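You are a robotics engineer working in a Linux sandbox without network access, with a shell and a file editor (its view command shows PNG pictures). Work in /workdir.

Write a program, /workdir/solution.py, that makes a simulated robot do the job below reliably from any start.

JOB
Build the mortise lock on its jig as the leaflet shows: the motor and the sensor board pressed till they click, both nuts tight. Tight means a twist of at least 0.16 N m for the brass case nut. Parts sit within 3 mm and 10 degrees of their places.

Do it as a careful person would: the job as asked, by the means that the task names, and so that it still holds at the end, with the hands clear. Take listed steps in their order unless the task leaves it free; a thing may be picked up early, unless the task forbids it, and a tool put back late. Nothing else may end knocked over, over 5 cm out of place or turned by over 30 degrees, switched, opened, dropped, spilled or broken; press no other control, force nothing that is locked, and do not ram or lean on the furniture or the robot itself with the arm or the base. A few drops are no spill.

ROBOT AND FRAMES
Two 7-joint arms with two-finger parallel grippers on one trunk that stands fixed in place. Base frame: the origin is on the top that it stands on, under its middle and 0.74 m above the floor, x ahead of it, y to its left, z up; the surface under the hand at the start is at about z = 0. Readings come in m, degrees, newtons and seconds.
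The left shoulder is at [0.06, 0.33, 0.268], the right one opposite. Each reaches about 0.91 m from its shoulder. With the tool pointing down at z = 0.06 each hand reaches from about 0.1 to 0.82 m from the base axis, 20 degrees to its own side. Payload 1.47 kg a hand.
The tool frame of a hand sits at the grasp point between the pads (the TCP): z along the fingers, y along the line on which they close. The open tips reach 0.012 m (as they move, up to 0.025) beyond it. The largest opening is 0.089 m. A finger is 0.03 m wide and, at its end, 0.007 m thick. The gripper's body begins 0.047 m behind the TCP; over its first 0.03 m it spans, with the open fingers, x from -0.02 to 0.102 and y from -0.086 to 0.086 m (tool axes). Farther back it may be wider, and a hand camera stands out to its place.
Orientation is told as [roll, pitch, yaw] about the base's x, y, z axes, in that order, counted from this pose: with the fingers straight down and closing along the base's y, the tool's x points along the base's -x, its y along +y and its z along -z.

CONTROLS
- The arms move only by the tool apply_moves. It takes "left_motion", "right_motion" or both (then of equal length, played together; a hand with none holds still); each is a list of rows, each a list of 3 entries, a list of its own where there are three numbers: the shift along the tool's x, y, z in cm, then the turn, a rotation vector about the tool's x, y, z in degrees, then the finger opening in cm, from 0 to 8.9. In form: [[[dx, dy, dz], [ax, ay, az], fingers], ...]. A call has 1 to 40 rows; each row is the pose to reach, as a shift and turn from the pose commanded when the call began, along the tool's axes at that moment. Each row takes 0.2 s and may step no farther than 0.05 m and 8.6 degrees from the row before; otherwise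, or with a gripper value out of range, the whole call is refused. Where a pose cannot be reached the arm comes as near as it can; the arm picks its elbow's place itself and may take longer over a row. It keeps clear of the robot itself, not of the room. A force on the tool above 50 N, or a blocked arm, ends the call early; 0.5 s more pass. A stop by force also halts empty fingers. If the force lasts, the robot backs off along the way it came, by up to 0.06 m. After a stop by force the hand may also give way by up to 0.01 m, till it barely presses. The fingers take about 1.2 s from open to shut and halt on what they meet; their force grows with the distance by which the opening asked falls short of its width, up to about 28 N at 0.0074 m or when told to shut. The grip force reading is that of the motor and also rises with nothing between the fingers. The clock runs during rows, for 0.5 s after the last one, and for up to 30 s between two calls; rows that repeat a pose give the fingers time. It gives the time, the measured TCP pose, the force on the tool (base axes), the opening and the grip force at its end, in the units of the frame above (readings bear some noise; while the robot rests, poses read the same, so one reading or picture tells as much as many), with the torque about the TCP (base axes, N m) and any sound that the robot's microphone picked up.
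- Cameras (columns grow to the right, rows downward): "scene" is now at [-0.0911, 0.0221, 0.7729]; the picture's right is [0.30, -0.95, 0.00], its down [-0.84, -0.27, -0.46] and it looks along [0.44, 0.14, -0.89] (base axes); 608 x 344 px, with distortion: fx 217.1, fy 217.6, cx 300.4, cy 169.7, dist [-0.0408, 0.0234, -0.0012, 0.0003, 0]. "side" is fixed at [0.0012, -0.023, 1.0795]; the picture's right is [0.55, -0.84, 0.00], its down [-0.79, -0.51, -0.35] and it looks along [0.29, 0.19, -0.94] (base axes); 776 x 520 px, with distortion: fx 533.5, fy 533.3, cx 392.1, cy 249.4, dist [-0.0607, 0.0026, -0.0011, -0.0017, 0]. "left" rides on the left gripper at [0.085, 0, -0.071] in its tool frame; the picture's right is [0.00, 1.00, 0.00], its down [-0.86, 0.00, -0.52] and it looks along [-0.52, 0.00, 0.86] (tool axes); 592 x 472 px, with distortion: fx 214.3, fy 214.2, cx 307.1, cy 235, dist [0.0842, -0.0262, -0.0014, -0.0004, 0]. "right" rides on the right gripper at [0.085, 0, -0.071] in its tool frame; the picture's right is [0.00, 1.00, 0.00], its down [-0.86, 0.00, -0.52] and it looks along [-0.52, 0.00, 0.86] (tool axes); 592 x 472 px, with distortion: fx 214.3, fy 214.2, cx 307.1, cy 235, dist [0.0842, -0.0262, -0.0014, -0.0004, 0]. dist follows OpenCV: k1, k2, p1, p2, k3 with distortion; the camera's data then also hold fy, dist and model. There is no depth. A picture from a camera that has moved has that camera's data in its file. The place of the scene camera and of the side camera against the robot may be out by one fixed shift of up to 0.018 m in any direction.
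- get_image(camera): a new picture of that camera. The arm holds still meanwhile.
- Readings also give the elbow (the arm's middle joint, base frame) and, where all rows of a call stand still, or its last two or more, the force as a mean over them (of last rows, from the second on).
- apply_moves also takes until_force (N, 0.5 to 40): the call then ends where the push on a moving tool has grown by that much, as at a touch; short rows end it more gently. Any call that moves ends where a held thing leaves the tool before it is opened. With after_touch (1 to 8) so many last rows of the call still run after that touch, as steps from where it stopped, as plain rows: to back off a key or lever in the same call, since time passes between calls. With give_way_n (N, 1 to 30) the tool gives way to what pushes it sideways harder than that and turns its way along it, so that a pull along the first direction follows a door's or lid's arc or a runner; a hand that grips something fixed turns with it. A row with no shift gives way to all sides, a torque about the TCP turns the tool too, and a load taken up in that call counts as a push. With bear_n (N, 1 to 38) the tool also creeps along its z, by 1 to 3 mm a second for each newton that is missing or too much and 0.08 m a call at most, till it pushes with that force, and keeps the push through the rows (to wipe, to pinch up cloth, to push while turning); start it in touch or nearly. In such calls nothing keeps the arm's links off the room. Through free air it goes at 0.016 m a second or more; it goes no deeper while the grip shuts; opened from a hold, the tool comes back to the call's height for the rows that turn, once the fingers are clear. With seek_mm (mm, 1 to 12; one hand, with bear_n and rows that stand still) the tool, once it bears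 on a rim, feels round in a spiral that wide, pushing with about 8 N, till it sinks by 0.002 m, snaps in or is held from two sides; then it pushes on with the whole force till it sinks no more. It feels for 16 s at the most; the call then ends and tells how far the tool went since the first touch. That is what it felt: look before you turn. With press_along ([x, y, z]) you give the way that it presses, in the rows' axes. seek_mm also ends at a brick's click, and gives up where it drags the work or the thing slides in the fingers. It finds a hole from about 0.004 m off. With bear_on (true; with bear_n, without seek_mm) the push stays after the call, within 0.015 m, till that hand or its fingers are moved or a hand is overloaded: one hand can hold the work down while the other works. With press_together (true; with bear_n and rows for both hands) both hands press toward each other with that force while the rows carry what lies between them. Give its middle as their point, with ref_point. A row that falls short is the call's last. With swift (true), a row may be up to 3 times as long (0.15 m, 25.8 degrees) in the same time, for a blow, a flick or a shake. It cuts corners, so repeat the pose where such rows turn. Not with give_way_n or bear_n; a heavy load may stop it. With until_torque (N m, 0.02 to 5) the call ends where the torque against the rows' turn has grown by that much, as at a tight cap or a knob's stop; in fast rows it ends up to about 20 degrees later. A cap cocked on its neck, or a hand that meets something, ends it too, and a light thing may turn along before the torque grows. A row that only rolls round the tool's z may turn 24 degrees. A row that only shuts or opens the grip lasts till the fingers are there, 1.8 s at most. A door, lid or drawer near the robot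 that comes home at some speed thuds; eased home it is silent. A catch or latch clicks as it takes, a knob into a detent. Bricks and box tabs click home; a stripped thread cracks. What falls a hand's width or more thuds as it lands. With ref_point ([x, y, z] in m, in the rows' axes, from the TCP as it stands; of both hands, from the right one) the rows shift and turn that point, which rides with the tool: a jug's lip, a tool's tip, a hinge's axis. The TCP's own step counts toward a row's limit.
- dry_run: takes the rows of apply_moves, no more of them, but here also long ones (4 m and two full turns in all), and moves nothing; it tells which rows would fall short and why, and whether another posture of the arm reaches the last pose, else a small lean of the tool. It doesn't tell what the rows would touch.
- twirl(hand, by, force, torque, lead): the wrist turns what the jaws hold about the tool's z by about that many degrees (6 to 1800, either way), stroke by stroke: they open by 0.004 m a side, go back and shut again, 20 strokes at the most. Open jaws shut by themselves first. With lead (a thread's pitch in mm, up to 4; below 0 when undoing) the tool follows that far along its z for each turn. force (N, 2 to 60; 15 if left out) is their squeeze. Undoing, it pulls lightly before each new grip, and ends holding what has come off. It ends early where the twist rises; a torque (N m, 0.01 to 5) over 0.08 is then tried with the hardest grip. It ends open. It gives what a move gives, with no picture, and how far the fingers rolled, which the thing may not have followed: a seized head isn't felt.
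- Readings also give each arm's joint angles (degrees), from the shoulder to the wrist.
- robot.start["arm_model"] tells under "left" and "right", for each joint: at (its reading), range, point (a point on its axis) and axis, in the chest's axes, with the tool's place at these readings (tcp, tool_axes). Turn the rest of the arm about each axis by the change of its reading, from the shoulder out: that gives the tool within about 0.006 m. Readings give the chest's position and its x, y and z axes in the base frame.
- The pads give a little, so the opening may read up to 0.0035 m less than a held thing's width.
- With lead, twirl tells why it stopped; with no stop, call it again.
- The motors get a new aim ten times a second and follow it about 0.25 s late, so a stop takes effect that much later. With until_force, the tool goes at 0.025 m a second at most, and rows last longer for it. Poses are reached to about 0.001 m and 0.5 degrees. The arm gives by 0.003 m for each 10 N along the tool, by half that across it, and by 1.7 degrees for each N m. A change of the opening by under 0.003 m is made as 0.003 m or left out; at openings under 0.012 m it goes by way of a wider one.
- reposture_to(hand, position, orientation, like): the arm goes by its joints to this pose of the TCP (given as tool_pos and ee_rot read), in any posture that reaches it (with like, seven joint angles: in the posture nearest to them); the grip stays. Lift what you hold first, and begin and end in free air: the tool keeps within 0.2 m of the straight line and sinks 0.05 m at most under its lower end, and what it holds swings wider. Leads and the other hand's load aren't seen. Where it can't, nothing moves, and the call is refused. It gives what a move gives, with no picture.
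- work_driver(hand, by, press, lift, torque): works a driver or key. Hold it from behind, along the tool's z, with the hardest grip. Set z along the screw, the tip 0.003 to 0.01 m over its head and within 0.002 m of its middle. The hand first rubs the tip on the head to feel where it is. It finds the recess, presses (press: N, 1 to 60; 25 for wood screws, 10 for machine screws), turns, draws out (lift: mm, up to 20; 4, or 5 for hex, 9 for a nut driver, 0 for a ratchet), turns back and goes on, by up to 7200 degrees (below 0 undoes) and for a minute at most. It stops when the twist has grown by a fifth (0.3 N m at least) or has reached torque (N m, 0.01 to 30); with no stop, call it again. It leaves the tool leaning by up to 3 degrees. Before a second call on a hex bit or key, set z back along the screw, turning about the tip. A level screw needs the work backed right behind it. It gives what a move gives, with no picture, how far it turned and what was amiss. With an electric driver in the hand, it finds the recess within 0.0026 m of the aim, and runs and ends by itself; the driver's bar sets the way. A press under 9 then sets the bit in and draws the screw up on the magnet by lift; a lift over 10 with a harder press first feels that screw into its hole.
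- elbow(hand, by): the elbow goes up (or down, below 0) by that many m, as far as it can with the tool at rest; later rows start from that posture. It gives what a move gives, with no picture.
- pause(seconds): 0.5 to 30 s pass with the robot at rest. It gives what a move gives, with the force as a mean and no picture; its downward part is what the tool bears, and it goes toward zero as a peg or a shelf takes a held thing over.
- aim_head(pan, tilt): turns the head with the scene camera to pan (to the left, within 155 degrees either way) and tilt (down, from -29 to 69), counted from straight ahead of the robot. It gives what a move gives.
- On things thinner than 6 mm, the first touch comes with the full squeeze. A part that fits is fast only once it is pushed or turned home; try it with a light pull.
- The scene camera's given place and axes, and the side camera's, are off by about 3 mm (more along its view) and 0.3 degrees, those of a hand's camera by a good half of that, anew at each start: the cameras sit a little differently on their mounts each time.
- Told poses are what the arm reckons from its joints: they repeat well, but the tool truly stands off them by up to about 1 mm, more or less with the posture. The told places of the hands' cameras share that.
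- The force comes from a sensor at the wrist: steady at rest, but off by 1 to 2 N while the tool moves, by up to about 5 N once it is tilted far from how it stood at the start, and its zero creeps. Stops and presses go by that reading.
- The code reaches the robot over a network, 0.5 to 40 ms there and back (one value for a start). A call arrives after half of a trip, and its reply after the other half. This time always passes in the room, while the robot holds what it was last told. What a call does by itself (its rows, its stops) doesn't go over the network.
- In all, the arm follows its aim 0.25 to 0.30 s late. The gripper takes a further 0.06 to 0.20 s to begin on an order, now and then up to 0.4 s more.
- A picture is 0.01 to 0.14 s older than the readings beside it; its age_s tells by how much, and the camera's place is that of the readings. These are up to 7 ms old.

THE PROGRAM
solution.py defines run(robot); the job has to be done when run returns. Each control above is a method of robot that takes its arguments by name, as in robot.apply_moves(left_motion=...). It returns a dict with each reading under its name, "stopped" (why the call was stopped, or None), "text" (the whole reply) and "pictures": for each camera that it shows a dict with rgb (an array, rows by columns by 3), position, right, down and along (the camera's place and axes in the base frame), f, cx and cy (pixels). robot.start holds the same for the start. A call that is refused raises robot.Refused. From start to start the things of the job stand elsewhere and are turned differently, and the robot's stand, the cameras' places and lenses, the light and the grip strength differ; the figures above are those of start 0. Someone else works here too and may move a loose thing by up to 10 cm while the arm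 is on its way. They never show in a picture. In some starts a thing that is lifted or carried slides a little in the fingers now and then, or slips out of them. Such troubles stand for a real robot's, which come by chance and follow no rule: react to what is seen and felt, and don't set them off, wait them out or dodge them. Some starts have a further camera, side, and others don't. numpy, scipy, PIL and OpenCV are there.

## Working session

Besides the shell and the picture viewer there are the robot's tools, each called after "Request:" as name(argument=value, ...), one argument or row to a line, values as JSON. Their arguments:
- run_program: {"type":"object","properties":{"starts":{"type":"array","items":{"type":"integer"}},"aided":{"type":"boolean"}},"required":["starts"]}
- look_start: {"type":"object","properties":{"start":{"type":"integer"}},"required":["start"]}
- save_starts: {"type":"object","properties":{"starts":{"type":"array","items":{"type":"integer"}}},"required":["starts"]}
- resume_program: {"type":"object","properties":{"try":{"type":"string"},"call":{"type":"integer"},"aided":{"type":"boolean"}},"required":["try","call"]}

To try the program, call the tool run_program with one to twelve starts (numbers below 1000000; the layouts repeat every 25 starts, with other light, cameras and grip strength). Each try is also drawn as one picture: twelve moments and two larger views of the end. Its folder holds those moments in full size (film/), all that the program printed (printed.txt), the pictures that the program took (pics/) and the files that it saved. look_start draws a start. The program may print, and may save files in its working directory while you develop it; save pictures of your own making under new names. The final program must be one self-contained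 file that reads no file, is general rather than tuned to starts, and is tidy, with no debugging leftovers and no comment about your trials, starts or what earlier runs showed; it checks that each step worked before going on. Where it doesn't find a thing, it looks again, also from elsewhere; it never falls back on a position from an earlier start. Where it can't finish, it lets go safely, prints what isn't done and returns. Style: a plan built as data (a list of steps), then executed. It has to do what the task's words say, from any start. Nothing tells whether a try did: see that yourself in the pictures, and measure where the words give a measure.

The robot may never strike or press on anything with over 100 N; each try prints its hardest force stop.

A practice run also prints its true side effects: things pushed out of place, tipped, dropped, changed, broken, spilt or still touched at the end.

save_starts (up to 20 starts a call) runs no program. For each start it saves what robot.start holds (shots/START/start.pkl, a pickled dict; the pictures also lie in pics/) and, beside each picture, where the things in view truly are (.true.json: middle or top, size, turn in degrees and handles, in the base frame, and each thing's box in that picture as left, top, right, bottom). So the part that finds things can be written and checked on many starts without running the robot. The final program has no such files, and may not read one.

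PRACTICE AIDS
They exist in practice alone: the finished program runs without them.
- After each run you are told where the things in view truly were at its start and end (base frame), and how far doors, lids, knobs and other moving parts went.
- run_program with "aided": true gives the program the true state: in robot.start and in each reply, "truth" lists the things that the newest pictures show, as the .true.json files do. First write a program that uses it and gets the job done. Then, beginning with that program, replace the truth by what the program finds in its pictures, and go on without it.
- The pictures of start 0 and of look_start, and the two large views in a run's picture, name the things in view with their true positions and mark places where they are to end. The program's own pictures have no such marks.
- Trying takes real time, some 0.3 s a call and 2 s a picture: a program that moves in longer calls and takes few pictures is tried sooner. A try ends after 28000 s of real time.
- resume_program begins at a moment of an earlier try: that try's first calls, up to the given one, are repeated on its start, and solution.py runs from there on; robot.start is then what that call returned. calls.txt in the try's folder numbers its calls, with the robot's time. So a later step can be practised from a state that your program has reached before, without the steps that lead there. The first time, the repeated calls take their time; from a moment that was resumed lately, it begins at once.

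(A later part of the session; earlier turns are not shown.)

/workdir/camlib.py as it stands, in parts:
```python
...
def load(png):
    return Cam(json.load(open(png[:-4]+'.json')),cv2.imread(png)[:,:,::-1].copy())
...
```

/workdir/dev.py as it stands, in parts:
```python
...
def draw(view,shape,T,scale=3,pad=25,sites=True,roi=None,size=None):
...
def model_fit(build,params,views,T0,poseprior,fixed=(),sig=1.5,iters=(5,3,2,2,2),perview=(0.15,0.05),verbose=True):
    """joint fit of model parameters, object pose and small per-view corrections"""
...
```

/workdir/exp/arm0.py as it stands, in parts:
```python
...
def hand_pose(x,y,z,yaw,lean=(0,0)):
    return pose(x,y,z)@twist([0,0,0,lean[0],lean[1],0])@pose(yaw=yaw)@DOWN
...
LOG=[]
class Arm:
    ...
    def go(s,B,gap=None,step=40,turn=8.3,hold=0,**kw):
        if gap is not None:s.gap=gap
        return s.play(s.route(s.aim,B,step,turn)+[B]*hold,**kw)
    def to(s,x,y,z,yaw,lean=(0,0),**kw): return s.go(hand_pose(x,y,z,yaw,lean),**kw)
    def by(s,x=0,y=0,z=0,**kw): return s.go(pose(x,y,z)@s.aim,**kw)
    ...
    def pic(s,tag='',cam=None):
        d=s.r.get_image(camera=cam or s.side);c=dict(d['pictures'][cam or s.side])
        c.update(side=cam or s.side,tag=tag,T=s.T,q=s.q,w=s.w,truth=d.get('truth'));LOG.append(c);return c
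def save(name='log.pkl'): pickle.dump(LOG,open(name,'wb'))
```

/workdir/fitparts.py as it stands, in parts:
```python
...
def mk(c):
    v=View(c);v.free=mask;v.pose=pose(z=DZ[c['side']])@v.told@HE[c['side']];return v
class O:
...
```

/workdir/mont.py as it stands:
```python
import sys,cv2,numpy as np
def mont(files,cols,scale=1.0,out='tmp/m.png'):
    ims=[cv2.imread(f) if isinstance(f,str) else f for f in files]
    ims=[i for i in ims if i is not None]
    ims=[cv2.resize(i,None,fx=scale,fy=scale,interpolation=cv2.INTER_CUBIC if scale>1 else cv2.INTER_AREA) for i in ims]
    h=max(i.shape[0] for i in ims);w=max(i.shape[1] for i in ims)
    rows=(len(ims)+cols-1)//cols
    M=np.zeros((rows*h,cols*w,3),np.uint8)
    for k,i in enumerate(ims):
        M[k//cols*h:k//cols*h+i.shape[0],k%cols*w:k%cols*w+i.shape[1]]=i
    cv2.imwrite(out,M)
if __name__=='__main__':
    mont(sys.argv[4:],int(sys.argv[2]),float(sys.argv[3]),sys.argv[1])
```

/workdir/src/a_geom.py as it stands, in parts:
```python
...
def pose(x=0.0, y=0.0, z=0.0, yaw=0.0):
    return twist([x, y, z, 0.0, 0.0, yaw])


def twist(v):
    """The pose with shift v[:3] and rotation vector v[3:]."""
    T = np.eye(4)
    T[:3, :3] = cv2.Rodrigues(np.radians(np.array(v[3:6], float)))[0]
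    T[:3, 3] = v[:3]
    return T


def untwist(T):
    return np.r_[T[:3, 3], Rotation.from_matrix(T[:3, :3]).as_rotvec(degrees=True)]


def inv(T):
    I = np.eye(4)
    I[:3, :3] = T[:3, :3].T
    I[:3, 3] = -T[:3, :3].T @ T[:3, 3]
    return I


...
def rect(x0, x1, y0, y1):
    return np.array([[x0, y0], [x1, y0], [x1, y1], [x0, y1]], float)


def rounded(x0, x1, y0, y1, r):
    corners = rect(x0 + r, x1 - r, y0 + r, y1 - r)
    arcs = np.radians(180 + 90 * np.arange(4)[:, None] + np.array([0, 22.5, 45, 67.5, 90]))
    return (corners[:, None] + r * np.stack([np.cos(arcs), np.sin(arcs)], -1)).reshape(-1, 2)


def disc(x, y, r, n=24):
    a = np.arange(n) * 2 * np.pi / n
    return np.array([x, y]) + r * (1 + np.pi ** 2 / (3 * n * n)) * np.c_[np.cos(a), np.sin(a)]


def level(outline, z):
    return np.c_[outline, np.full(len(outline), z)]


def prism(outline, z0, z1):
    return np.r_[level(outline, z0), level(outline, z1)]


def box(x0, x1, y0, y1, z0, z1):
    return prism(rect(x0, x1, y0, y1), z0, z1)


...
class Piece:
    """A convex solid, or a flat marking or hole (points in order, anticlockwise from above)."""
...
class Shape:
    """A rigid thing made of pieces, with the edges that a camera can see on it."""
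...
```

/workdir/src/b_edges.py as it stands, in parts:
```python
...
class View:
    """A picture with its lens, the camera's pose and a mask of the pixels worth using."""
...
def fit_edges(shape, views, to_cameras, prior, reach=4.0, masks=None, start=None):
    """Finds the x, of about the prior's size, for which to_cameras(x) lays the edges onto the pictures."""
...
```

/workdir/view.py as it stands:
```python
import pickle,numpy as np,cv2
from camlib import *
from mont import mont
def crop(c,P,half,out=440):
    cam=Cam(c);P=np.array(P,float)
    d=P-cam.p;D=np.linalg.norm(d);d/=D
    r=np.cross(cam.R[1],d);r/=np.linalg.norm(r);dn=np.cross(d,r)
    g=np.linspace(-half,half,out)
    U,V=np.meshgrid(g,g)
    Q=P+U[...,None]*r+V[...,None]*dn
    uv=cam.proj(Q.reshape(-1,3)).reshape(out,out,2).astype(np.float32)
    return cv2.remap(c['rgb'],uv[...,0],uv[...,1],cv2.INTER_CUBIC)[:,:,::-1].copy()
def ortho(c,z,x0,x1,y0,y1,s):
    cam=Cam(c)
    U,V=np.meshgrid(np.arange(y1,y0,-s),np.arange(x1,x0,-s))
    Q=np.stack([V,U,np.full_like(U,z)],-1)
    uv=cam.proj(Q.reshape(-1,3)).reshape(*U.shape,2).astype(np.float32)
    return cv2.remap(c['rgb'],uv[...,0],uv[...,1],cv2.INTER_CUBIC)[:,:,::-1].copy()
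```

Request:
run_program(
  starts=[8],
  aided=true,
)

```text
start 8: the program ran to its end; ended at 80 s after 149 calls; force stops 0; side effects: none; picture: runs/005_start8/film.png
truly, at the start (base frame, m): brass latch bolt middle [0.33, 0.536, 0.009], turned -21.0 degrees; red bolt spring middle [0.293, 0.393, 0.006], turned 176.0 degrees; bronze follower middle [0.141, 0.231, 0.01], turned -6.0 degrees; steel dead bolt middle [0.497, 0.693, 0.009], turned 149.0 degrees; brass tumbler plate middle [0.407, 0.354, 0.018], turned -90.0 degrees; blue tumbler plate middle [0.408, 0.406, 0.018], turned -90.0 degrees; copper tumbler plate middle [0.408, 0.458, 0.018], turned -90.0 degrees; large white gear middle [0.199, 0.089, 0.008], turned 83.0 degrees; small black gear middle [0.42, 0.157, 0.008], turned -108.0 degrees; yellow spacer sleeve middle [0.504, 0.43, 0.01], turned -111.0 degrees; yellow spacer sleeve middle [0.485, 0.532, 0.01], turned 41.0 degrees; mortise case cover middle [0.499, -0.213, 0.014], turned 84.0 degrees; square handle bar middle [0.426, 0.582, 0.04], turned -90.0 degrees; brass case nut middle [0.201, -0.025, 0.009], turned -79.0 degrees; brass case nut middle [0.381, -0.166, 0.009], turned 118.0 degrees; worm drive motor middle [0.27, -0.173, 0.008], turned 129.0 degrees
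truly, at the end (base frame, m): brass latch bolt middle [0.33, 0.536, 0.009], turned -21.0 degrees; red bolt spring middle [0.293, 0.393, 0.006], turned 176.0 degrees; bronze follower middle [0.141, 0.231, 0.01], turned -6.0 degrees; steel dead bolt middle [0.497, 0.693, 0.009], turned 149.0 degrees; brass tumbler plate middle [0.407, 0.354, 0.018], turned -90.0 degrees; blue tumbler plate middle [0.408, 0.406, 0.018], turned -90.0 degrees; copper tumbler plate middle [0.408, 0.458, 0.018], turned -90.0 degrees; large white gear middle [0.199, 0.089, 0.008], turned 83.0 degrees; small black gear middle [0.42, 0.157, 0.008], turned -108.0 degrees; yellow spacer sleeve middle [0.504, 0.43, 0.01], turned -111.0 degrees; yellow spacer sleeve middle [0.485, 0.532, 0.01], turned 41.0 degrees; mortise case cover middle [0.499, -0.213, 0.014], turned 84.0 degrees; square handle bar middle [0.426, 0.582, 0.04], turned -90.0 degrees; brass case nut middle [0.201, -0.025, 0.009], turned -79.0 degrees; brass case nut middle [0.381, -0.166, 0.009], turned 118.0 degrees; worm drive motor middle [0.27, -0.173, 0.008], turned 129.0 degrees
00 lean15 yaw180 OK
R own r200 lean30 yaw-90 OK
R own r200 lean30 yaw180 OK
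R own r200 lean45 yaw-90 OK
R own r200 lean45 yaw180 OK
R own r160 lean0 yaw-90 no row 6 (row 6: joint 2, 4 at its end (1 is at the shoulder); short by 0
R own r160 lean0 yaw180 no row 6 (row 6: joint 2, 4 at its end (1 is at the shoulder); short by 0
R own r160 lean15 yaw-90 OK
R own r160 lean15 yaw180 OK
R own r160 lean30 yaw-90 OK
R own r160 lean30 yaw180 OK
R own r160 lean45 yaw-90 OK
R own r160 lean45 yaw180 OK
R own r130 lean0 yaw-90 no row 5, 6 (row 5: the arm would meet the robot's body; short by 0.026 m
R own r130 lean0 yaw180 no row 5, 6 (row 5: joint 2, 4 at its end (1 is at the shoulder); short b
R own r130 lean15 yaw-90 no row 5, 6 (row 5: the arm would meet the robot's body; short by 0.007 m
R own r130 lean15 yaw180 OK
R own r130 lean30 yaw-90 no row 6 (row 6: the arm would meet the robot's body; short by 0.052 m an
R own r130 lean30 yaw180 OK
R own r130 lean45 yaw-90 OK
R own r130 lean45 yaw180 OK
R own r110 lean0 yaw-90 no row 5, 6 (row 5: the arm would meet the robot's body; short by 0.046 m
R own r110 lean0 yaw180 no row 5, 6 (row 5: joint 2, 4 at its end (1 is at the shoulder); short b
R own r110 lean15 yaw-90 no row 5, 6 (row 5: the arm would meet the robot's body; short by 0.028 m
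R own r110 lean15 yaw180 OK
R own r110 lean30 yaw-90 no row 5, 6 (row 5: the arm would meet the robot's body; short by 0.017 m
R own r110 lean30 yaw180 OK
R own r110 lean45 yaw-90 no row 5, 6 (row 5: the arm would meet the robot's body; short by 0.009 m
R own r110 lean45 yaw180 OK
R own r90 lean0 yaw-90 no row 6, 7 (row 6: the arm would meet the robot's body; short by 0.067 m
R own r90 lean0 yaw180 no row 6, 7 (row 6: joint 2, 4 at its end (1 is at the shoulder); short b
R own r90 lean15 yaw-90 no row 6, 7 (row 6: the arm would meet the robot's body; short by 0.048 m
R own r90 lean15 yaw180 no row 6, 7 (row 6: the arm would meet the robot's body; short by 0.012 m
R own r90 lean30 yaw-90 no row 6, 7 (row 6: the arm would meet the robot's body; short by 0.038 m
R own r90 lean30 yaw180 OK
R own r90 lean45 yaw-90 no row 6, 7 (row 6: the arm would meet the robot's body; short by 0.028 m
R own r90 lean45 yaw180 OK
{'name': 'worm drive motor', 'centre': [0.27, -0.173, 0.008], 'size': [0.02, 0.063, 0.016], 'yaw': 129.0, 'tilt': 0, 'foot_top_z': [0.0, 0.016]}
elbow [  39.2  -37.6   -2.5  164.    -1.8   53.5 -141.6] 0.9000000000000057 [ 0.6 -0.3  0.2 -0.2 -0.1  0.2] head pan, tilt: [9.2, 61.8]
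```

```bash
cd /workdir && head -78 runs/005_start8/printed.txt | cut -c1-260
```

```text
[-77.3 -31.4  10.3 133.4   5.4  77.6 110.2]
[  45.8  -12.8    7.6  126.8    1.8   65.9 -127.5]
elbow [  45.8  -12.7    7.6  126.5    1.8   66.  -127.5] 0.8999999999999995 [ 0.  0.  0.  0.  0. -0.] head pan, tilt: [9.2, 61.8]
roll [ 36.4 -13.   16.2 126.5   4.   66.1 -39.1] 6.6
roll [ 26.4 -14.   25.3 126.6   6.5  66.2  48.8] 8.2
roll [ 15.  -15.7  35.6 126.4   9.8  66.7 135.9] 9.8
elbow [ 15.  -15.7  35.6 126.4   9.8  66.7 135.7] 0.7999999999999989 [ 0.3 -0.4 -0.2  0.1  0.   0. ] head pan, tilt: [9.2, 61.8]
[ 24.3  28.8  43.5 109.8 -25.1  51.5  -9.5]
elbow [ 32.7  25.6  33.7 110.3 -18.3  49.7 -13.8] 1.0 [ 0.2  0.2  0.1  0.1 -0.2  0.3] head pan, tilt: [9.2, 61.8]
x [ 0.05  0.1  -0.2 ] [300.2 150.1  99.8] [ 32.7  25.6  33.8 110.3 -18.4  49.7 -13.7]
x [-0.1  0.2 -0.2] [300.2 150.2  99.8] [ 32.7  25.6  33.8 110.3 -18.4  49.7 -13.7]
x [-0.25  0.1  -0.2 ] [300.2 150.1  99.8] [ 32.7  25.6  33.8 110.3 -18.4  49.7 -13.7]
x [-0.4  0.1 -0.2] [300.2 150.1  99.8] [ 32.7  25.6  33.8 110.3 -18.4  49.7 -13.7]
x [-0.55  0.1  -0.2 ] [300.2 150.1  99.8] [ 32.7  25.6  33.8 110.3 -18.4  49.7 -13.7]
x [0.2 0.3 0. ] [301.1 150.3 100. ] [ 32.7  25.7  33.8 110.1 -18.4  49.8 -13.8]
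x [ 0.05  0.3  -0.2 ] [301.1 150.3  99.8] [ 32.7  25.7  33.8 110.2 -18.4  49.8 -13.8]
x [-0.1  0.3 -0.1] [301.1 150.3  99.9] [ 32.7  25.7  33.8 110.2 -18.4  49.8 -13.8]
x [-0.25  0.3  -0.1 ] [301.1 150.3  99.9] [ 32.7  25.7  33.8 110.2 -18.4  49.8 -13.8]
x [-0.4  0.3 -0.1] [301.1 150.3  99.9] [ 32.7  25.7  33.8 110.2 -18.4  49.8 -13.8]
x [-0.55  0.3  -0.1 ] [301.1 150.3  99.9] [ 32.7  25.7  33.8 110.2 -18.4  49.8 -13.8]
x [-0.7  0.3 -0.1] [301.1 150.3  99.9] [ 32.7  25.7  33.8 110.2 -18.4  49.8 -13.8]
x [-0.85  0.3  -0.1 ] [301.1 150.3  99.9] [ 32.7  25.7  33.8 110.2 -18.4  49.8 -13.8]
x [-1.   0.3 -0.1] [301.1 150.3  99.9] [ 32.7  25.7  33.8 110.2 -18.4  49.8 -13.8]
x [-1.15  0.3  -0.1 ] [301.1 150.3  99.9] [ 32.7  25.7  33.8 110.2 -18.4  49.8 -13.8]
x [-1.3  0.3 -0.1] [301.1 150.3  99.9] [ 32.7  25.7  33.8 110.2 -18.4  49.8 -13.8]
hold [-1.3  0.3 -0.1]
hold [-1.3  0.3 -0.1]
hold [-1.3  0.3 -0.1]
back [-0.3  0.6 -0.1] [-0.1, -0.2, -90.3]
back [-0.5  0.5 -0.1] [-0.1, -0.2, -90.3]
back [-0.2 -0.5 -0.3] [-0.1, -0.2, -90.3]
back [-0.5 -0.3 -0.5] [-0.1, -0.2, -90.3]
back [-0.5 -0.2 -0.3] [-0.1, -0.2, -90.3]
back [-0.4  0.1  0.5] [-0.1, -0.2, -89.8]
down [-0.3  0.2 -0.1] [-0.1, -0.2, -89.8]
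down [-0.5  0.  -0.7] [-0.1, -0.2, -89.8]
down [-0.3 -0.1  0.1] [-0.1, -0.2, -89.8]
down [-0.4  0.  -0.4] [-0.1, -0.2, -89.8]
down [-0.3 -0.3 -0.4] [-0.1, -0.2, -89.8]
down [-0.6 -0.5  0.2] [0.0, -0.2, -89.8]
hop [-0.6 -0.6 -0.2] [-0.1, -0.2, -89.8]
hop [-0.5  0.1 -0.7] [-0.1, -0.2, -89.8]
hop [-0.2 -0.1 -0.1] [0.0, -0.1, -89.8]
hop [-0.3 -0.3 -0.4] [-0.1, -0.2, -89.8]
hop [-0.4  0.2 -0.1] [0.0, -0.1, -89.8]
hop [-0.4  0.2 -0.4] [-0.1, -0.2, -89.8]
--- other arm near left column
R r200 lean0 yaw-90 OK
R r200 lean0 yaw180 OK
R r200 lean20 yaw-90 OK
R r200 lean20 yaw180 OK
R r200 lean35 yaw-90 right hand would fall short: row 4, 5 (row 4: the arm is stretched; short by 0.042 m and 0.0 degrees; no clear posture reaches the last pose from here; it does with the tool turned by [25.0, 0.0, -17.0] degrees about the base axes
R r200 lean35 yaw180 right hand would fall short: row 4, 5 (row 4: the arm is stretched; short by 0.042 m and 0.0 degrees; no clear posture reaches the last pose from here; it does with the tool turned by [25.0, 0.0, -17.0] degrees about the base axes
R r160 lean0 yaw-90 right hand would fall short: row 5, 6 (row 5: the arm would meet the other arm; short by 0.04 m and 0.0 degrees; no clear posture reaches the last pose from here; it does with the tool turned by [11.0, 11.0, 0.0] degrees about the
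R r160 lean0 yaw180 right hand would fall short: row 5, 6 (row 5: the arm would meet the other arm; short by 0.035 m and 0.0 degrees; no clear posture reaches the last pose from here; it does with the tool turned by [11.0, 11.0, 0.0] degrees about th
R r160 lean20 yaw-90 OK
R r160 lean20 yaw180 OK
R r160 lean35 yaw-90 right hand would fall short: row 5, 6 (row 5: the arm is stretched; short by 0.013 m and 0.0 degrees; no clear posture reaches the last pose from here; it does with the tool turned by [12.0, 0.0, -9.0] degrees about the base axes)
R r160 lean35 yaw180 right hand would fall short: row 5, 6 (row 5: the arm is stretched; short by 0.011 m and 0.0 degrees; no clear posture reaches the last pose from here; it does with the tool turned by [12.0, 0.0, -9.0] degrees about the base axes)
R r130 lean0 yaw-90 no row 5, 6 (row 5: the arm would meet the other arm; short by 0.071 m an
R r130 lean0 yaw180 no row 5, 6 (row 5: the arm would meet the other arm; short by 0.063 m an
R r130 lean20 yaw-90 no row 6 (row 6: the arm would meet the robot's body; short by 0.061 m an
R r130 lean20 yaw180 no row 5 (row 5: the arm would meet the other arm; short by 0.009 m and 0
R r130 lean35 yaw-90 no row 6 (row 6: the arm would meet the robot's body; short by 0.047 m an
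R r130 lean35 yaw180 OK
R r110 lean0 yaw-90 no row 4, 5, 6 (row 4: the arm would meet the other arm; short by 0.012 m
R r110 lean0 yaw180 no row 5, 6 (row 5: the arm would meet the other arm; short by 0.081 m an
R r110 lean20 yaw-90 no row 5, 6 (row 5: the arm would meet the other arm; short by 0.027 m an
R r110 lean20 yaw180 no row 5 (row 5: the arm would meet the other arm; short by 0.034 m and 0
R r110 lean35 yaw-90 no row 5, 6 (row 5: the arm would meet the robot's body; short by 0.016 m
R r110 lean35 yaw180 OK
R r90 lean0 yaw-90 no row 4, 5, 6 (row 4: the arm would meet the other arm; short by 0.022 m
R r90 lean0 yaw180 no row 4, 5, 6 (row 4: the arm would meet the other arm; short by 0.012 m
R r90 lean20 yaw-90 no row 5, 6 (row 5: the arm would meet the other arm; short by 0.048 m an
R r90 lean20 yaw180 no row 5, 6 (row 5: the arm would meet the other arm; short by 0.056 m an
R r90 lean35 yaw-90 no row 5, 6 (row 5: the arm would meet the robot's body; short by 0.035 m
R r90 lean35 yaw180 no row 5 (row 5: the arm would meet the other arm; short by 0.014 m and 0
elbow [ 11.5 -29.5  29.7 145.8  16.3  61.2  29.7] 0.8999999999999986 [-0.7  0.1  0.2  0.2  0.1 -0.1] head pan, tilt: [9.2, 61.8]
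```

```bash
cd /workdir && python - <<'E'
from view import *
L=pickle.load(open('runs/005_start8/log.pkl','rb'))
mont([crop(c,[0.27,-0.173,0.008],0.038,400) for c in L],4,1,'tmp/m.png')
E
```

```text
(no output)
```

View /workdir/tmp/m.png

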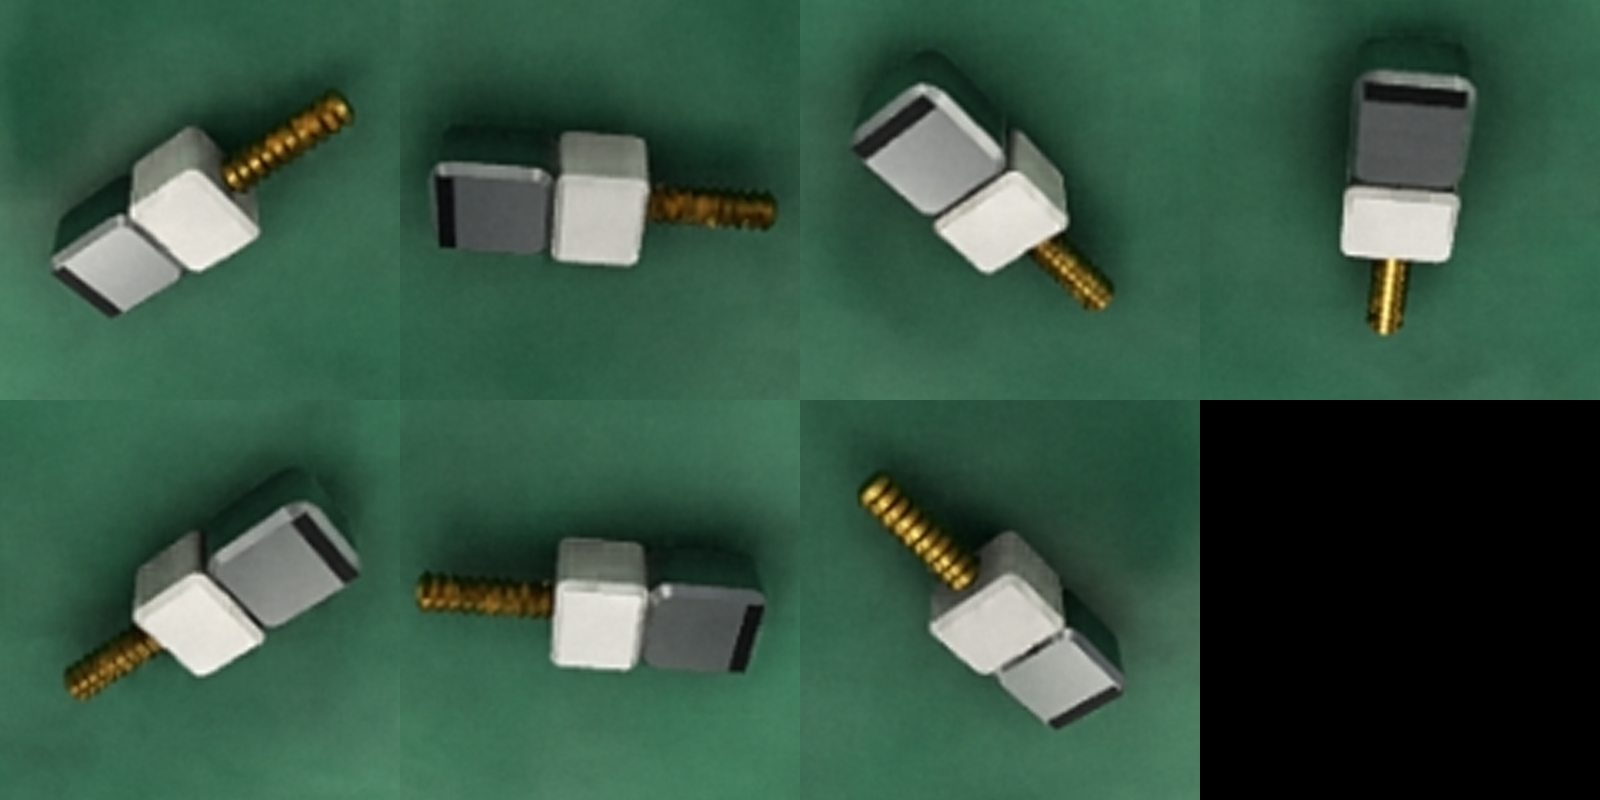

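```bash
cd /workdir && cat > fit2.py <<'E'
from fitparts import *
def worm(y0,y1,z,r): return Piece(np.array([[x,y,zz] for y in (y0,y1) for x,zz in disc(0,z,r,12)]),edges='outline')
def motor(p):
    o=O(p)
    return [Piece(prism(rounded(-o.cw,o.cw,o.c0,o.c1,2.5),0,o.ch)),Piece(box(-o.gw,o.gw,o.c1,o.g1,0,o.gh)),worm(o.g1,o.w1,o.wz,o.wr),Piece(level(rect(-o.sw,o.sw,o.s0,o.s1),o.ch),flat=True,shade=-1)]
L5=pickle.load(open('runs/005_start8/log.pkl','rb'))
V=[View(c) for c in L5]
for v in V:v.free=mask
P=dict(cw=10,c0=-31.5,c1=-9,ch=15,gw=10,g1=7.5,gh=16,w1=31.5,wz=8,wr=3.2,sw=8,s0=-30,s1=-27)
T=pose(270,-173,0,129);sh=Shape(motor(P))
f=fit_edges(sh,V,lambda x:[twist(x[6:])@inv(v.told)@T@twist(x[:6]) for v in V],[2,2,.01,.01,.01,2,2,2,2,.2,.2,.2],6);print(f.x,f.match)
for v in V:v.pose=v.told@inv(twist(f.x[6:]))
P,T,D=model_fit(motor,P,V,T@twist(f.x[:6]),[2,2,2,0.1,0.1,2],fixed=('gh','w1'),sig=1.5,iters=(4,3,2,2,2),perview=(0.2,0.08))
ims=[draw(V[i],Shape(motor(P)),T,size=300,pad=6) for i in (0,1,2,4)]
# fingers
def tipz(w): return -30+np.sqrt(55**2-(w/2-9)**2)
def fing(p,w):
    o=O(p);out=[];t=tipz(w)
    for s in (-1,1):
        def b(x,y0,y1,z0,z1,**k): return Piece(box(-x,x,*sorted((s*(w/2+y0),s*(w/2+y1))),t-z0,t-z1),edges='outline',shade=-1)
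        out+=[b(o.px,o.pad,o.th,o.pl,0),b(o.qx,o.g,o.pad,o.ql,o.q0),b(o.rx,o.th,o.rt,60,o.r0)]
    return out
P=dict(px=16,pad=1.5,th=6,pl=40,qx=15,g=0,ql=38,q0=1,rx=8,rt=12,r0=12)
tool=np.eye(4);tool[:3,:3]=L4[0]['R'];tool[:3,3]=L4[0]['p']*1000
v0=mk(L4[0]);print('mount',untwist(inv(tool)@v0.told),untwist(inv(tool)@v0.pose))
for i in (0,2,4,7):
    c=L4[i];v=mk(c);v.free=np.ones_like(mask);v.free[325:]=0;tool=np.eye(4);tool[:3,:3]=c['R'];tool[:3,3]=c['p']*1000
    w=c['w']*1000
    Q,T,D=model_fit(lambda p:fing(p,w),P,[v],tool,[1.5,1.5,1.5,0.01,0.01,0.01],fixed=('px','pl','ql','rx','qx'),sig=1.5,iters=(4,3,2,2,2),perview=(0.01,0.01))
    print(w,untwist(inv(tool)@T));ims.append(draw(v,Shape(fing(Q,w)),T,size=400,roi=(170,240,320,390)))
mont(ims,4,1,'tmp/m.png')
E
python fit2.py | cut -c1-250
```

```text
[-0.52  0.8  -0.    0.    0.    0.36 -0.37 -0.83  4.01 -0.53 -0.01 -0.01] 0.555764628124996
match 0.686 pose [ 268.85 -174.5    -0.14   -0.02   -0.04  129.24]
cw=8.92, c0=-31.57(±0.2), c1=-9.96(±0.2), ch=16.40, gw=10.18, g1=6.47(±0.1), wz=10.50, wr=2.65, sw=8.40, s0=-31.49(±0.2), s1=-28.21(±0.2)
mount [ 84.83  -0.28 -72.05 -24.31 -24.32  87.62] [ 83.15  -1.82 -69.18 -24.47 -24.27  87.68]
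match 0.66 pose [ 299.82  -90.59   69.74 -179.9    -0.16   -0.16]
pad=2.66(±0.4), th=7.03(±0.5), g=0.12(±0.4), q0=1.63(±0.4), rt=13.72(±0.5), r0=12.00(±1.5)
88.7 [ 0.22 -0.21 -0.14  0.   -0.    0.  ]
match 0.602 pose [ 298.73  -90.59   71.13 -179.9    -0.16   -0.16]
pad=2.86(±0.3), th=7.39(±0.4), g=0.42(±0.2), q0=-0.95(±0.4), rt=14.36(±0.4), r0=9.88(±0.4)
54.800000000000004 [-0.86 -0.22 -1.53  0.   -0.    0.  ]
match 0.582 pose [ 298.15  -90.56   70.34 -179.9    -0.16   -0.16]
pad=2.57(±0.2), th=7.54(±0.2), g=0.29(±0.1), q0=0.41(±0.4), rt=14.55(±0.3), r0=9.79(±0.3)
34.8 [-1.45 -0.24 -0.84  0.    0.    0.  ]
match 0.566 pose [ 298.66  -90.16   71.63 -179.9    -0.16   -0.16]
pad=2.19(±0.1), th=7.26(±0.2), g=0.21, q0=0.91(±0.5), rt=14.28(±0.2), r0=9.65(±0.4)
12.7 [-1.14 -0.34 -0.93  0.   -0.   -0.  ]
```

View /workdir/tmp/m.png

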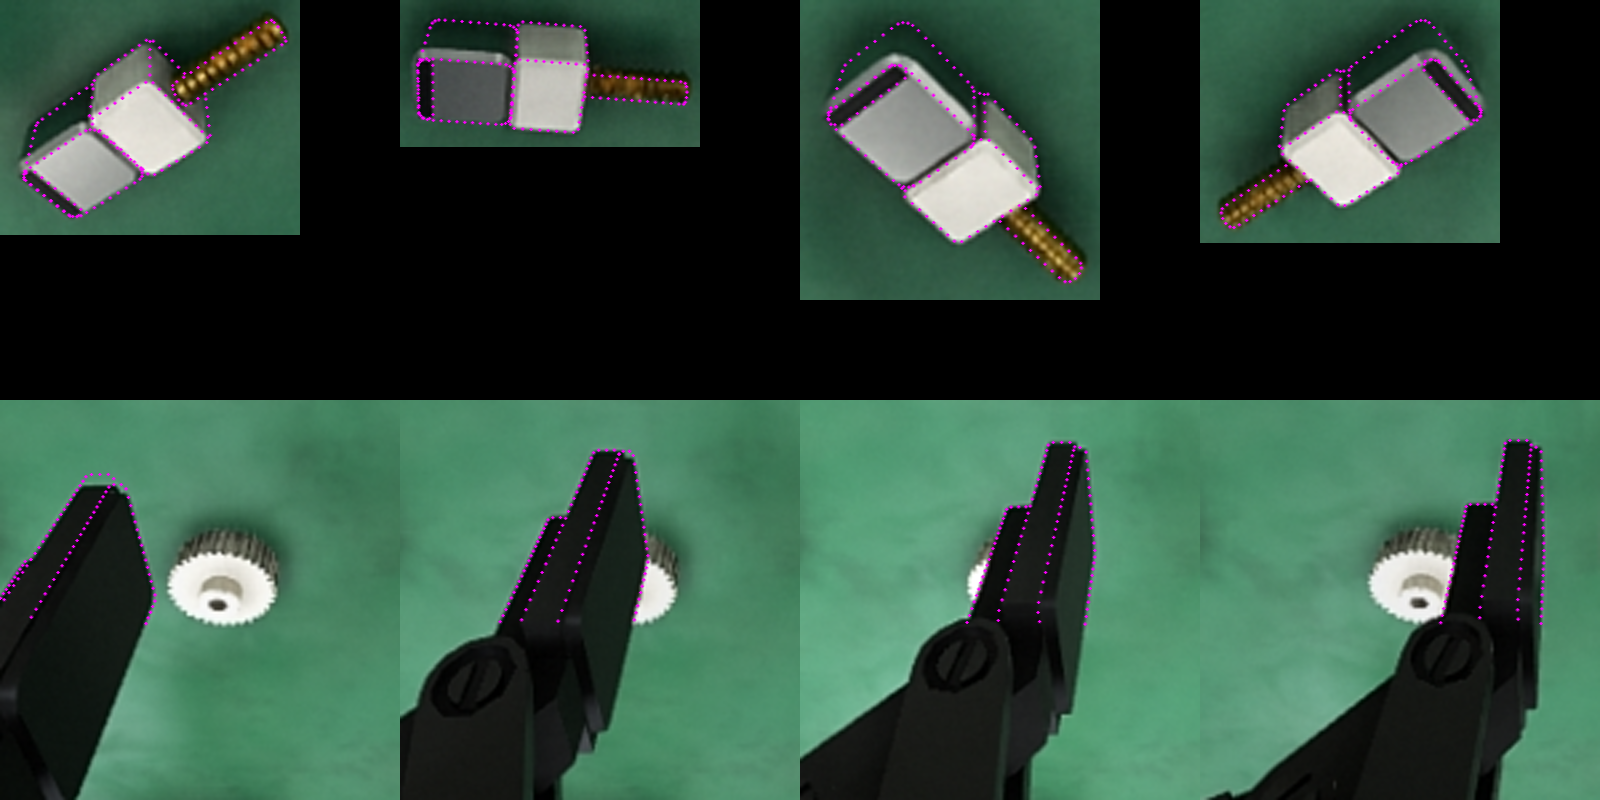

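```bash
cd /workdir && cat > exp/e6.py <<'E'
def run(robot):
    L=Arm(robot,'left');R=Arm(robot,'right')
    for k,c in robot.start['pictures'].items(): LOG.append(dict(c,side=k,tag='start',T={'left':L.T,'right':R.T}.get(k),w=88.7,truth=robot.start['truth']))
    def st(A,az,r,z=220):
        a=np.radians(az);A.go(hand_pose(*(A.base+r*np.array([np.cos(a),np.sin(a)])),z,az+180),hold=1);A.pic('survey')
    L.by(z=30);R.by(z=30)
    L.to(200,620,330,-115)
    for az,r in ((55,440),(25,440),(-5,400),(10,240),(45,250),(65,330)): st(R,az,r)
    J=[304,170]
    for yaw in (180,-90,0): R.to(*J,90,yaw,hold=1);R.pic('jig')
    R.by(z=130);R.to(330,-400,250,165)
    for az,r in ((70,250),(55,430),(33,440),(11,440),(-15,430),(-40,400),(-45,240),(-5,230),(35,240)): st(L,az,r)
    for yaw in (180,90,-90): L.to(*J,90,yaw,hold=1);L.pic('jig')
    L.by(z=130);L.to(200,620,300,-115)
    save()
    m=[t for t in robot.start['truth'] if 'motor' in t['name']]
    if m and abs(m[0]['centre'][0]-0.27)<0.002 and abs(m[0]['centre'][1]+0.173)<0.002:
        R.to(375,230,120,-90,gap=0)
        for yaw in (-90,-135,-160,180):
            for d in (2,6,9,12,16,21):
                R.to(385,230,38+24.5-d if d>2 else 90,yaw);R.to(385,230,38+24.5-d,yaw)
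                R.to(350,230,38+24.5-d,yaw,step=1,until_force=3)
                print('touch',yaw,d,R.p,R.F,R.w);R.by(x=5)
            R.by(z=40)
        R.to(353,230,75,-90);R.to(353,230,50,-90,step=1,until_force=3);print('top',R.p,R.F);R.by(z=60)
E
cat src/a_geom.py src/b_edges.py exp/arm0.py exp/e6.py > solution.py
```

```text
(no output)
```

Request:
run_program(
  starts=[8,1,7,9],
  aided=true,
)

```text
start 8: the program ran to its end; ended at 248 s after 153 calls; force stops 0; side effects: none; picture: runs/006_start8/film.png
truly, at the start (base frame, m): brass latch bolt middle [0.33, 0.536, 0.009], turned -21.0 degrees; red bolt spring middle [0.293, 0.393, 0.006], turned 176.0 degrees; bronze follower middle [0.141, 0.231, 0.01], turned -6.0 degrees; steel dead bolt middle [0.497, 0.693, 0.009], turned 149.0 degrees; brass tumbler plate middle [0.407, 0.354, 0.018], turned -90.0 degrees; blue tumbler plate middle [0.408, 0.406, 0.018], turned -90.0 degrees; copper tumbler plate middle [0.408, 0.458, 0.018], turned -90.0 degrees; large white gear middle [0.199, 0.089, 0.008], turned 83.0 degrees; small black gear middle [0.42, 0.157, 0.008], turned -108.0 degrees; yellow spacer sleeve middle [0.504, 0.43, 0.01], turned -111.0 degrees; yellow spacer sleeve middle [0.485, 0.532, 0.01], turned 41.0 degrees; mortise case cover middle [0.499, -0.213, 0.014], turned 84.0 degrees; square handle bar middle [0.426, 0.582, 0.04], turned -90.0 degrees; brass case nut middle [0.201, -0.025, 0.009], turned -79.0 degrees; brass case nut middle [0.381, -0.166, 0.009], turned 118.0 degrees; worm drive motor middle [0.27, -0.173, 0.008], turned 129.0 degrees
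truly, at the end (base frame, m): brass latch bolt middle [0.33, 0.536, 0.009], turned -21.0 degrees; red bolt spring middle [0.293, 0.393, 0.006], turned 176.0 degrees; bronze follower middle [0.141, 0.231, 0.01], turned -6.0 degrees; steel dead bolt middle [0.497, 0.693, 0.009], turned 149.0 degrees; brass tumbler plate middle [0.407, 0.354, 0.018], turned -90.0 degrees; blue tumbler plate middle [0.408, 0.406, 0.018], turned -90.0 degrees; copper tumbler plate middle [0.408, 0.458, 0.018], turned -90.0 degrees; large white gear middle [0.199, 0.089, 0.008], turned 83.0 degrees; small black gear middle [0.42, 0.157, 0.008], turned -108.0 degrees; yellow spacer sleeve middle [0.504, 0.43, 0.01], turned -111.0 degrees; yellow spacer sleeve middle [0.485, 0.532, 0.01], turned 41.0 degrees; mortise case cover middle [0.499, -0.213, 0.014], turned 84.0 degrees; square handle bar middle [0.426, 0.582, 0.04], turned -90.0 degrees; brass case nut middle [0.201, -0.025, 0.009], turned -79.0 degrees; brass case nut middle [0.381, -0.166, 0.009], turned 118.0 degrees; worm drive motor middle [0.27, -0.173, 0.008], turned 129.0 degrees
touch -90 2 [361.6 230.   61.2] [ 0.5 -0.1 -0.2] 0.0
touch -90 6 [362.2 229.9  55.9] [0.1 0.  0.2] 0.0
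touch -90 9 [368.7 229.7  53.4] [ 0.7  0.  -0.2] 0.0
touch -90 12 [368.6 230.9  50. ] [ 0.4 -0.2 -0.2] 0.0
touch -90 16 [368.8 229.6  46.7] [ 0.6  0.2 -0.2] 0.0
touch -90 21 [368.6 229.9  41.7] [ 0.6  0.3 -0.3] 0.0
touch -135 2 [370.5 230.3  61.3] [0.1 0.3 0.5] 0.0
touch -135 6 [370.9 229.5  55.7] [ 0.8  0.5 -0.7] 0.0
touch -135 9 [370.9 230.3  53.9] [ 0.6  0.7 -0.4] 0.0
touch -135 12 [370.8 230.3  50.4] [ 0.1  0.5 -0.6] 0.0
touch -135 16 [370.9 229.5  46.5] [ 1.   0.  -0.2] 0.0
touch -135 21 [370.8 229.9  41.3] [ 0.1  0.2 -0.2] 0.0
touch -160 2 [372.  230.   60.7] [-0.1  0.2 -0.3] 0.0
touch -160 6 [371.9 229.8  56.5] [ 0.6  0.2 -0.5] 0.0
touch -160 9 [372.  229.6  53.7] [ 0.6  0.5 -0.7] 0.0
touch -160 12 [372.1 230.   50.1] [ 0.6  0.4 -0.4] 0.0
touch -160 16 [371.7 229.3  46.3] [ 0.5 -0.1 -1. ] 0.0
touch -160 21 [371.8 230.3  41.2] [ 0.4  0.3 -0.1] 0.0
touch 180 2 [370.6 230.1  61.1] [ 0.   0.5 -0.6] 0.0
touch 180 6 [370.6 230.   56.7] [ 0.1  0.5 -0.2] 0.0
touch 180 9 [370.7 230.2  53.3] [ 0.2  0.5 -0.9] 0.0
touch 180 12 [370.6 230.   50.1] [ 0.2  0.3 -0.1] 0.0
touch 180 16 [370.6 229.7  46.5] [ 0.4  1.  -0.5] 0.0
touch 180 21 [370.6 229.9  41.7] [ 0.3  0.6 -0.2] 0.0
top [352.9 230.8  62.3] [-0.8  0.6  0.5]

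start 1: the program ran to its end; ended at 68 s after 49 calls; force stops 0; side effects: none; picture: runs/006_start1/film.png
truly, at the start (base frame, m): brass latch bolt middle [0.419, 0.195, 0.009], turned -1.0 degrees; red bolt spring middle [0.281, 0.47, 0.006], turned -143.0 degrees; bronze follower middle [0.186, 0.162, 0.01], turned -75.0 degrees; steel dead bolt middle [0.516, 0.524, 0.009], turned -18.0 degrees; brass tumbler plate middle [0.373, 0.371, 0.018], turned -101.0 degrees; blue tumbler plate middle [0.382, 0.422, 0.018], turned -101.0 degrees; copper tumbler plate middle [0.392, 0.473, 0.018], turned -101.0 degrees; large white gear middle [0.266, -0.197, 0.008], turned 164.0 degrees; small black gear middle [0.397, -0.172, 0.008], turned 51.0 degrees; yellow spacer sleeve middle [0.187, 0.495, 0.01], turned 151.0 degrees; yellow spacer sleeve middle [0.408, 0.256, 0.01], turned -7.0 degrees; mortise case cover middle [0.505, -0.193, 0.014], turned 89.0 degrees; square handle bar middle [0.433, 0.592, 0.04], turned -101.0 degrees; brass case nut middle [0.199, 0.068, 0.009], turned -56.0 degrees; brass case nut middle [0.389, -0.081, 0.009], turned -87.0 degrees; worm drive motor middle [0.458, 0.065, 0.008], turned -12.0 degrees
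truly, at the end (base frame, m): brass latch bolt middle [0.419, 0.195, 0.009], turned -1.0 degrees; red bolt spring middle [0.281, 0.47, 0.006], turned -143.0 degrees; bronze follower middle [0.186, 0.162, 0.01], turned -75.0 degrees; steel dead bolt middle [0.516, 0.524, 0.009], turned -18.0 degrees; brass tumbler plate middle [0.373, 0.371, 0.018], turned -101.0 degrees; blue tumbler plate middle [0.382, 0.422, 0.018], turned -101.0 degrees; copper tumbler plate middle [0.392, 0.473, 0.018], turned -101.0 degrees; large white gear middle [0.266, -0.197, 0.008], turned 164.0 degrees; small black gear middle [0.397, -0.172, 0.008], turned 51.0 degrees; yellow spacer sleeve middle [0.187, 0.495, 0.01], turned 151.0 degrees; yellow spacer sleeve middle [0.408, 0.256, 0.01], turned -7.0 degrees; mortise case cover middle [0.505, -0.193, 0.014], turned 89.0 degrees; square handle bar middle [0.433, 0.592, 0.04], turned -101.0 degrees; brass case nut middle [0.199, 0.068, 0.009], turned -56.0 degrees; brass case nut middle [0.389, -0.081, 0.009], turned -87.0 degrees; worm drive motor middle [0.458, 0.065, 0.008], turned -12.0 degrees

start 7: the program ran to its end; ended at 68 s after 49 calls; force stops 0; side effects: none; picture: runs/006_start7/film.png
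truly, at the start (base frame, m): brass latch bolt middle [0.175, 0.238, 0.009], turned -114.0 degrees; red bolt spring middle [0.152, 0.329, 0.006], turned -179.0 degrees; bronze follower middle [0.284, 0.309, 0.01], turned 57.0 degrees; steel dead bolt middle [0.41, 0.65, 0.009], turned -62.0 degrees; brass tumbler plate middle [0.397, 0.354, 0.018], turned -87.0 degrees; blue tumbler plate middle [0.394, 0.406, 0.018], turned -87.0 degrees; copper tumbler plate middle [0.391, 0.458, 0.018], turned -87.0 degrees; large white gear middle [0.369, -0.027, 0.008], turned -2.0 degrees; small black gear middle [0.299, -0.084, 0.008], turned -58.0 degrees; yellow spacer sleeve middle [0.232, 0.54, 0.01], turned 73.0 degrees; yellow spacer sleeve middle [0.483, 0.45, 0.01], turned 103.0 degrees; mortise case cover middle [0.363, -0.294, 0.014], turned -112.0 degrees; square handle bar middle [0.403, 0.582, 0.04], turned -87.0 degrees; brass case nut middle [0.385, -0.08, 0.009], turned -72.0 degrees; brass case nut middle [0.146, 0.124, 0.009], turned -54.0 degrees; worm drive motor middle [0.435, -0.036, 0.008], turned -84.0 degrees
truly, at the end (base frame, m): brass latch bolt middle [0.175, 0.238, 0.009], turned -114.0 degrees; red bolt spring middle [0.152, 0.329, 0.006], turned -179.0 degrees; bronze follower middle [0.284, 0.309, 0.01], turned 57.0 degrees; steel dead bolt middle [0.41, 0.65, 0.009], turned -62.0 degrees; brass tumbler plate middle [0.397, 0.354, 0.018], turned -87.0 degrees; blue tumbler plate middle [0.394, 0.406, 0.018], turned -87.0 degrees; copper tumbler plate middle [0.391, 0.458, 0.018], turned -87.0 degrees; large white gear middle [0.369, -0.027, 0.008], turned -2.0 degrees; small black gear middle [0.299, -0.084, 0.008], turned -58.0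 degrees; yellow spacer sleeve middle [0.232, 0.54, 0.01], turned 73.0 degrees; yellow spacer sleeve middle [0.483, 0.45, 0.01], turned 103.0 degrees; mortise case cover middle [0.363, -0.294, 0.014], turned -112.0 degrees; square handle bar middle [0.403, 0.582, 0.04], turned -87.0 degrees; brass case nut middle [0.385, -0.08, 0.009], turned -72.0 degrees; brass case nut middle [0.146, 0.124, 0.009], turned -54.0 degrees; worm drive motor middle [0.435, -0.036, 0.008], turned -84.0 degrees

start 9: the program ran to its end; ended at 69 s after 49 calls; force stops 0; side effects: none; picture: runs/006_start9/film.png
truly, at the start (base frame, m): brass latch bolt middle [0.244, 0.619, 0.009], turned 88.0 degrees; red bolt spring middle [0.612, 0.433, 0.006], turned 12.0 degrees; bronze follower middle [0.267, 0.379, 0.01], turned 102.0 degrees; steel dead bolt middle [0.233, 0.498, 0.009], turned -3.0 degrees; brass tumbler plate middle [0.415, 0.352, 0.018], turned -90.0 degrees; blue tumbler plate middle [0.415, 0.404, 0.018], turned -90.0 degrees; copper tumbler plate middle [0.415, 0.456, 0.018], turned -90.0 degrees; large white gear middle [0.44, 0.112, 0.008], turned 2.0 degrees; small black gear middle [0.161, 0.01, 0.008], turned -149.0 degrees; yellow spacer sleeve middle [0.492, 0.48, 0.01], turned -17.0 degrees; yellow spacer sleeve middle [0.342, 0.451, 0.01], turned -105.0 degrees; mortise case cover middle [0.556, -0.147, 0.014], turned 3.0 degrees; square handle bar middle [0.433, 0.58, 0.04], turned -90.0 degrees; brass case nut middle [0.365, 0.014, 0.009], turned 163.0 degrees; brass case nut middle [0.142, 0.075, 0.009], turned 98.0 degrees; worm drive motor middle [0.276, 0.018, 0.008], turned -65.0 degrees
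truly, at the end (base frame, m): brass latch bolt middle [0.244, 0.619, 0.009], turned 88.0 degrees; red bolt spring middle [0.612, 0.433, 0.006], turned 12.0 degrees; bronze follower middle [0.267, 0.379, 0.01], turned 102.0 degrees; steel dead bolt middle [0.233, 0.498, 0.009], turned -3.0 degrees; brass tumbler plate middle [0.415, 0.352, 0.018], turned -90.0 degrees; blue tumbler plate middle [0.415, 0.404, 0.018], turned -90.0 degrees; copper tumbler plate middle [0.415, 0.456, 0.018], turned -90.0 degrees; large white gear middle [0.44, 0.112, 0.008], turned 2.0 degrees; small black gear middle [0.161, 0.01, 0.008], turned -149.0 degrees; mortise case cover middle [0.556, -0.147, 0.014], turned 3.0 degrees; square handle bar middle [0.433, 0.58, 0.04], turned -90.0 degrees; brass case nut middle [0.365, 0.014, 0.009], turned 163.0 degrees; brass case nut middle [0.142, 0.075, 0.009], turned 98.0 degrees; worm drive motor middle [0.276, 0.018, 0.008], turned -65.0 degrees; bolt sensor board middle [0.411, 0.223, 0.008], turned -14.0 degrees; gear carton middle [0.65, -0.3, 0.045], turned -86.0 degrees
```

```bash
cd /workdir; ls runs; cat runs/*_start8/printed.txt | grep -E "^touch|^top"
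```

```text
002_start0
003_start0
004_start0
005_start8
006_start1
006_start7
006_start8
006_start9
touch -90 2 [361.6 230.   61.2] [ 0.5 -0.1 -0.2] 0.0
touch -90 6 [362.2 229.9  55.9] [0.1 0.  0.2] 0.0
touch -90 9 [368.7 229.7  53.4] [ 0.7  0.  -0.2] 0.0
touch -90 12 [368.6 230.9  50. ] [ 0.4 -0.2 -0.2] 0.0
touch -90 16 [368.8 229.6  46.7] [ 0.6  0.2 -0.2] 0.0
touch -90 21 [368.6 229.9  41.7] [ 0.6  0.3 -0.3] 0.0
touch -135 2 [370.5 230.3  61.3] [0.1 0.3 0.5] 0.0
touch -135 6 [370.9 229.5  55.7] [ 0.8  0.5 -0.7] 0.0
touch -135 9 [370.9 230.3  53.9] [ 0.6  0.7 -0.4] 0.0
touch -135 12 [370.8 230.3  50.4] [ 0.1  0.5 -0.6] 0.0
touch -135 16 [370.9 229.5  46.5] [ 1.   0.  -0.2] 0.0
touch -135 21 [370.8 229.9  41.3] [ 0.1  0.2 -0.2] 0.0
touch -160 2 [372.  230.   60.7] [-0.1  0.2 -0.3] 0.0
touch -160 6 [371.9 229.8  56.5] [ 0.6  0.2 -0.5] 0.0
touch -160 9 [372.  229.6  53.7] [ 0.6  0.5 -0.7] 0.0
touch -160 12 [372.1 230.   50.1] [ 0.6  0.4 -0.4] 0.0
touch -160 16 [371.7 229.3  46.3] [ 0.5 -0.1 -1. ] 0.0
touch -160 21 [371.8 230.3  41.2] [ 0.4  0.3 -0.1] 0.0
touch 180 2 [370.6 230.1  61.1] [ 0.   0.5 -0.6] 0.0
touch 180 6 [370.6 230.   56.7] [ 0.1  0.5 -0.2] 0.0
touch 180 9 [370.7 230.2  53.3] [ 0.2  0.5 -0.9] 0.0
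touch 180 12 [370.6 230.   50.1] [ 0.2  0.3 -0.1] 0.0
touch 180 16 [370.6 229.7  46.5] [ 0.4  1.  -0.5] 0.0
touch 180 21 [370.6 229.9  41.7] [ 0.3  0.6 -0.2] 0.0
top [352.9 230.8  62.3] [-0.8  0.6  0.5]
```

```bash
cd /workdir && python - <<'E'
from view import *
L=pickle.load(open('runs/006_start9/log.pkl','rb'))
print([(i,c['tag'],c['side']) for i,c in enumerate(L)])
S=set()
for k in (1,7,8,9):
  for c in pickle.load(open(f'runs/006_start{k}/log.pkl','rb')):
    for t in c['truth']:
        if any(w in t['name'] for w in ('carton','board','tray','leaf','jig')) or t['size'][0]>0.21:
            s=str((k,t))
            if s not in S: S.add(s);print(s)
mont([L[i]['rgb'][:,:,::-1].copy() for i in (5,6,7,14,16,17)],3,1,'tmp/m.png')
E
```

```text
[(0, 'start', 'scene'), (1, 'start', 'right'), (2, 'start', 'left'), (3, 'start', 'side'), (4, 'survey', 'right'), (5, 'survey', 'right'), (6, 'survey', 'right'), (7, 'survey', 'right'), (8, 'survey', 'right'), (9, 'survey', 'right'), (10, 'jig', 'right'), (11, 'jig', 'right'), (12, 'jig', 'right'), (13, 'survey', 'left'), (14, 'survey', 'left'), (15, 'survey', 'left'), (16, 'survey', 'left'), (17, 'survey', 'left'), (18, 'survey', 'left'), (19, 'survey', 'left'), (20, 'survey', 'left'), (21, 'survey', 'left'), (22, 'jig', 'left'), (23, 'jig', 'left'), (24, 'jig', 'left')]
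(7, {'name': 'bolt sensor board', 'centre': [0.121, -0.188, 0.008], 'size': [0.03, 0.014, 0.015], 'yaw': 23.0, 'tilt': 0, 'foot_top_z': [0.0, 0.015]})
(8, {'name': 'bolt sensor board', 'centre': [0.376, -0.236, 0.008], 'size': [0.03, 0.014, 0.015], 'yaw': -106.0, 'tilt': 0, 'foot_top_z': [0.0, 0.015]})
```

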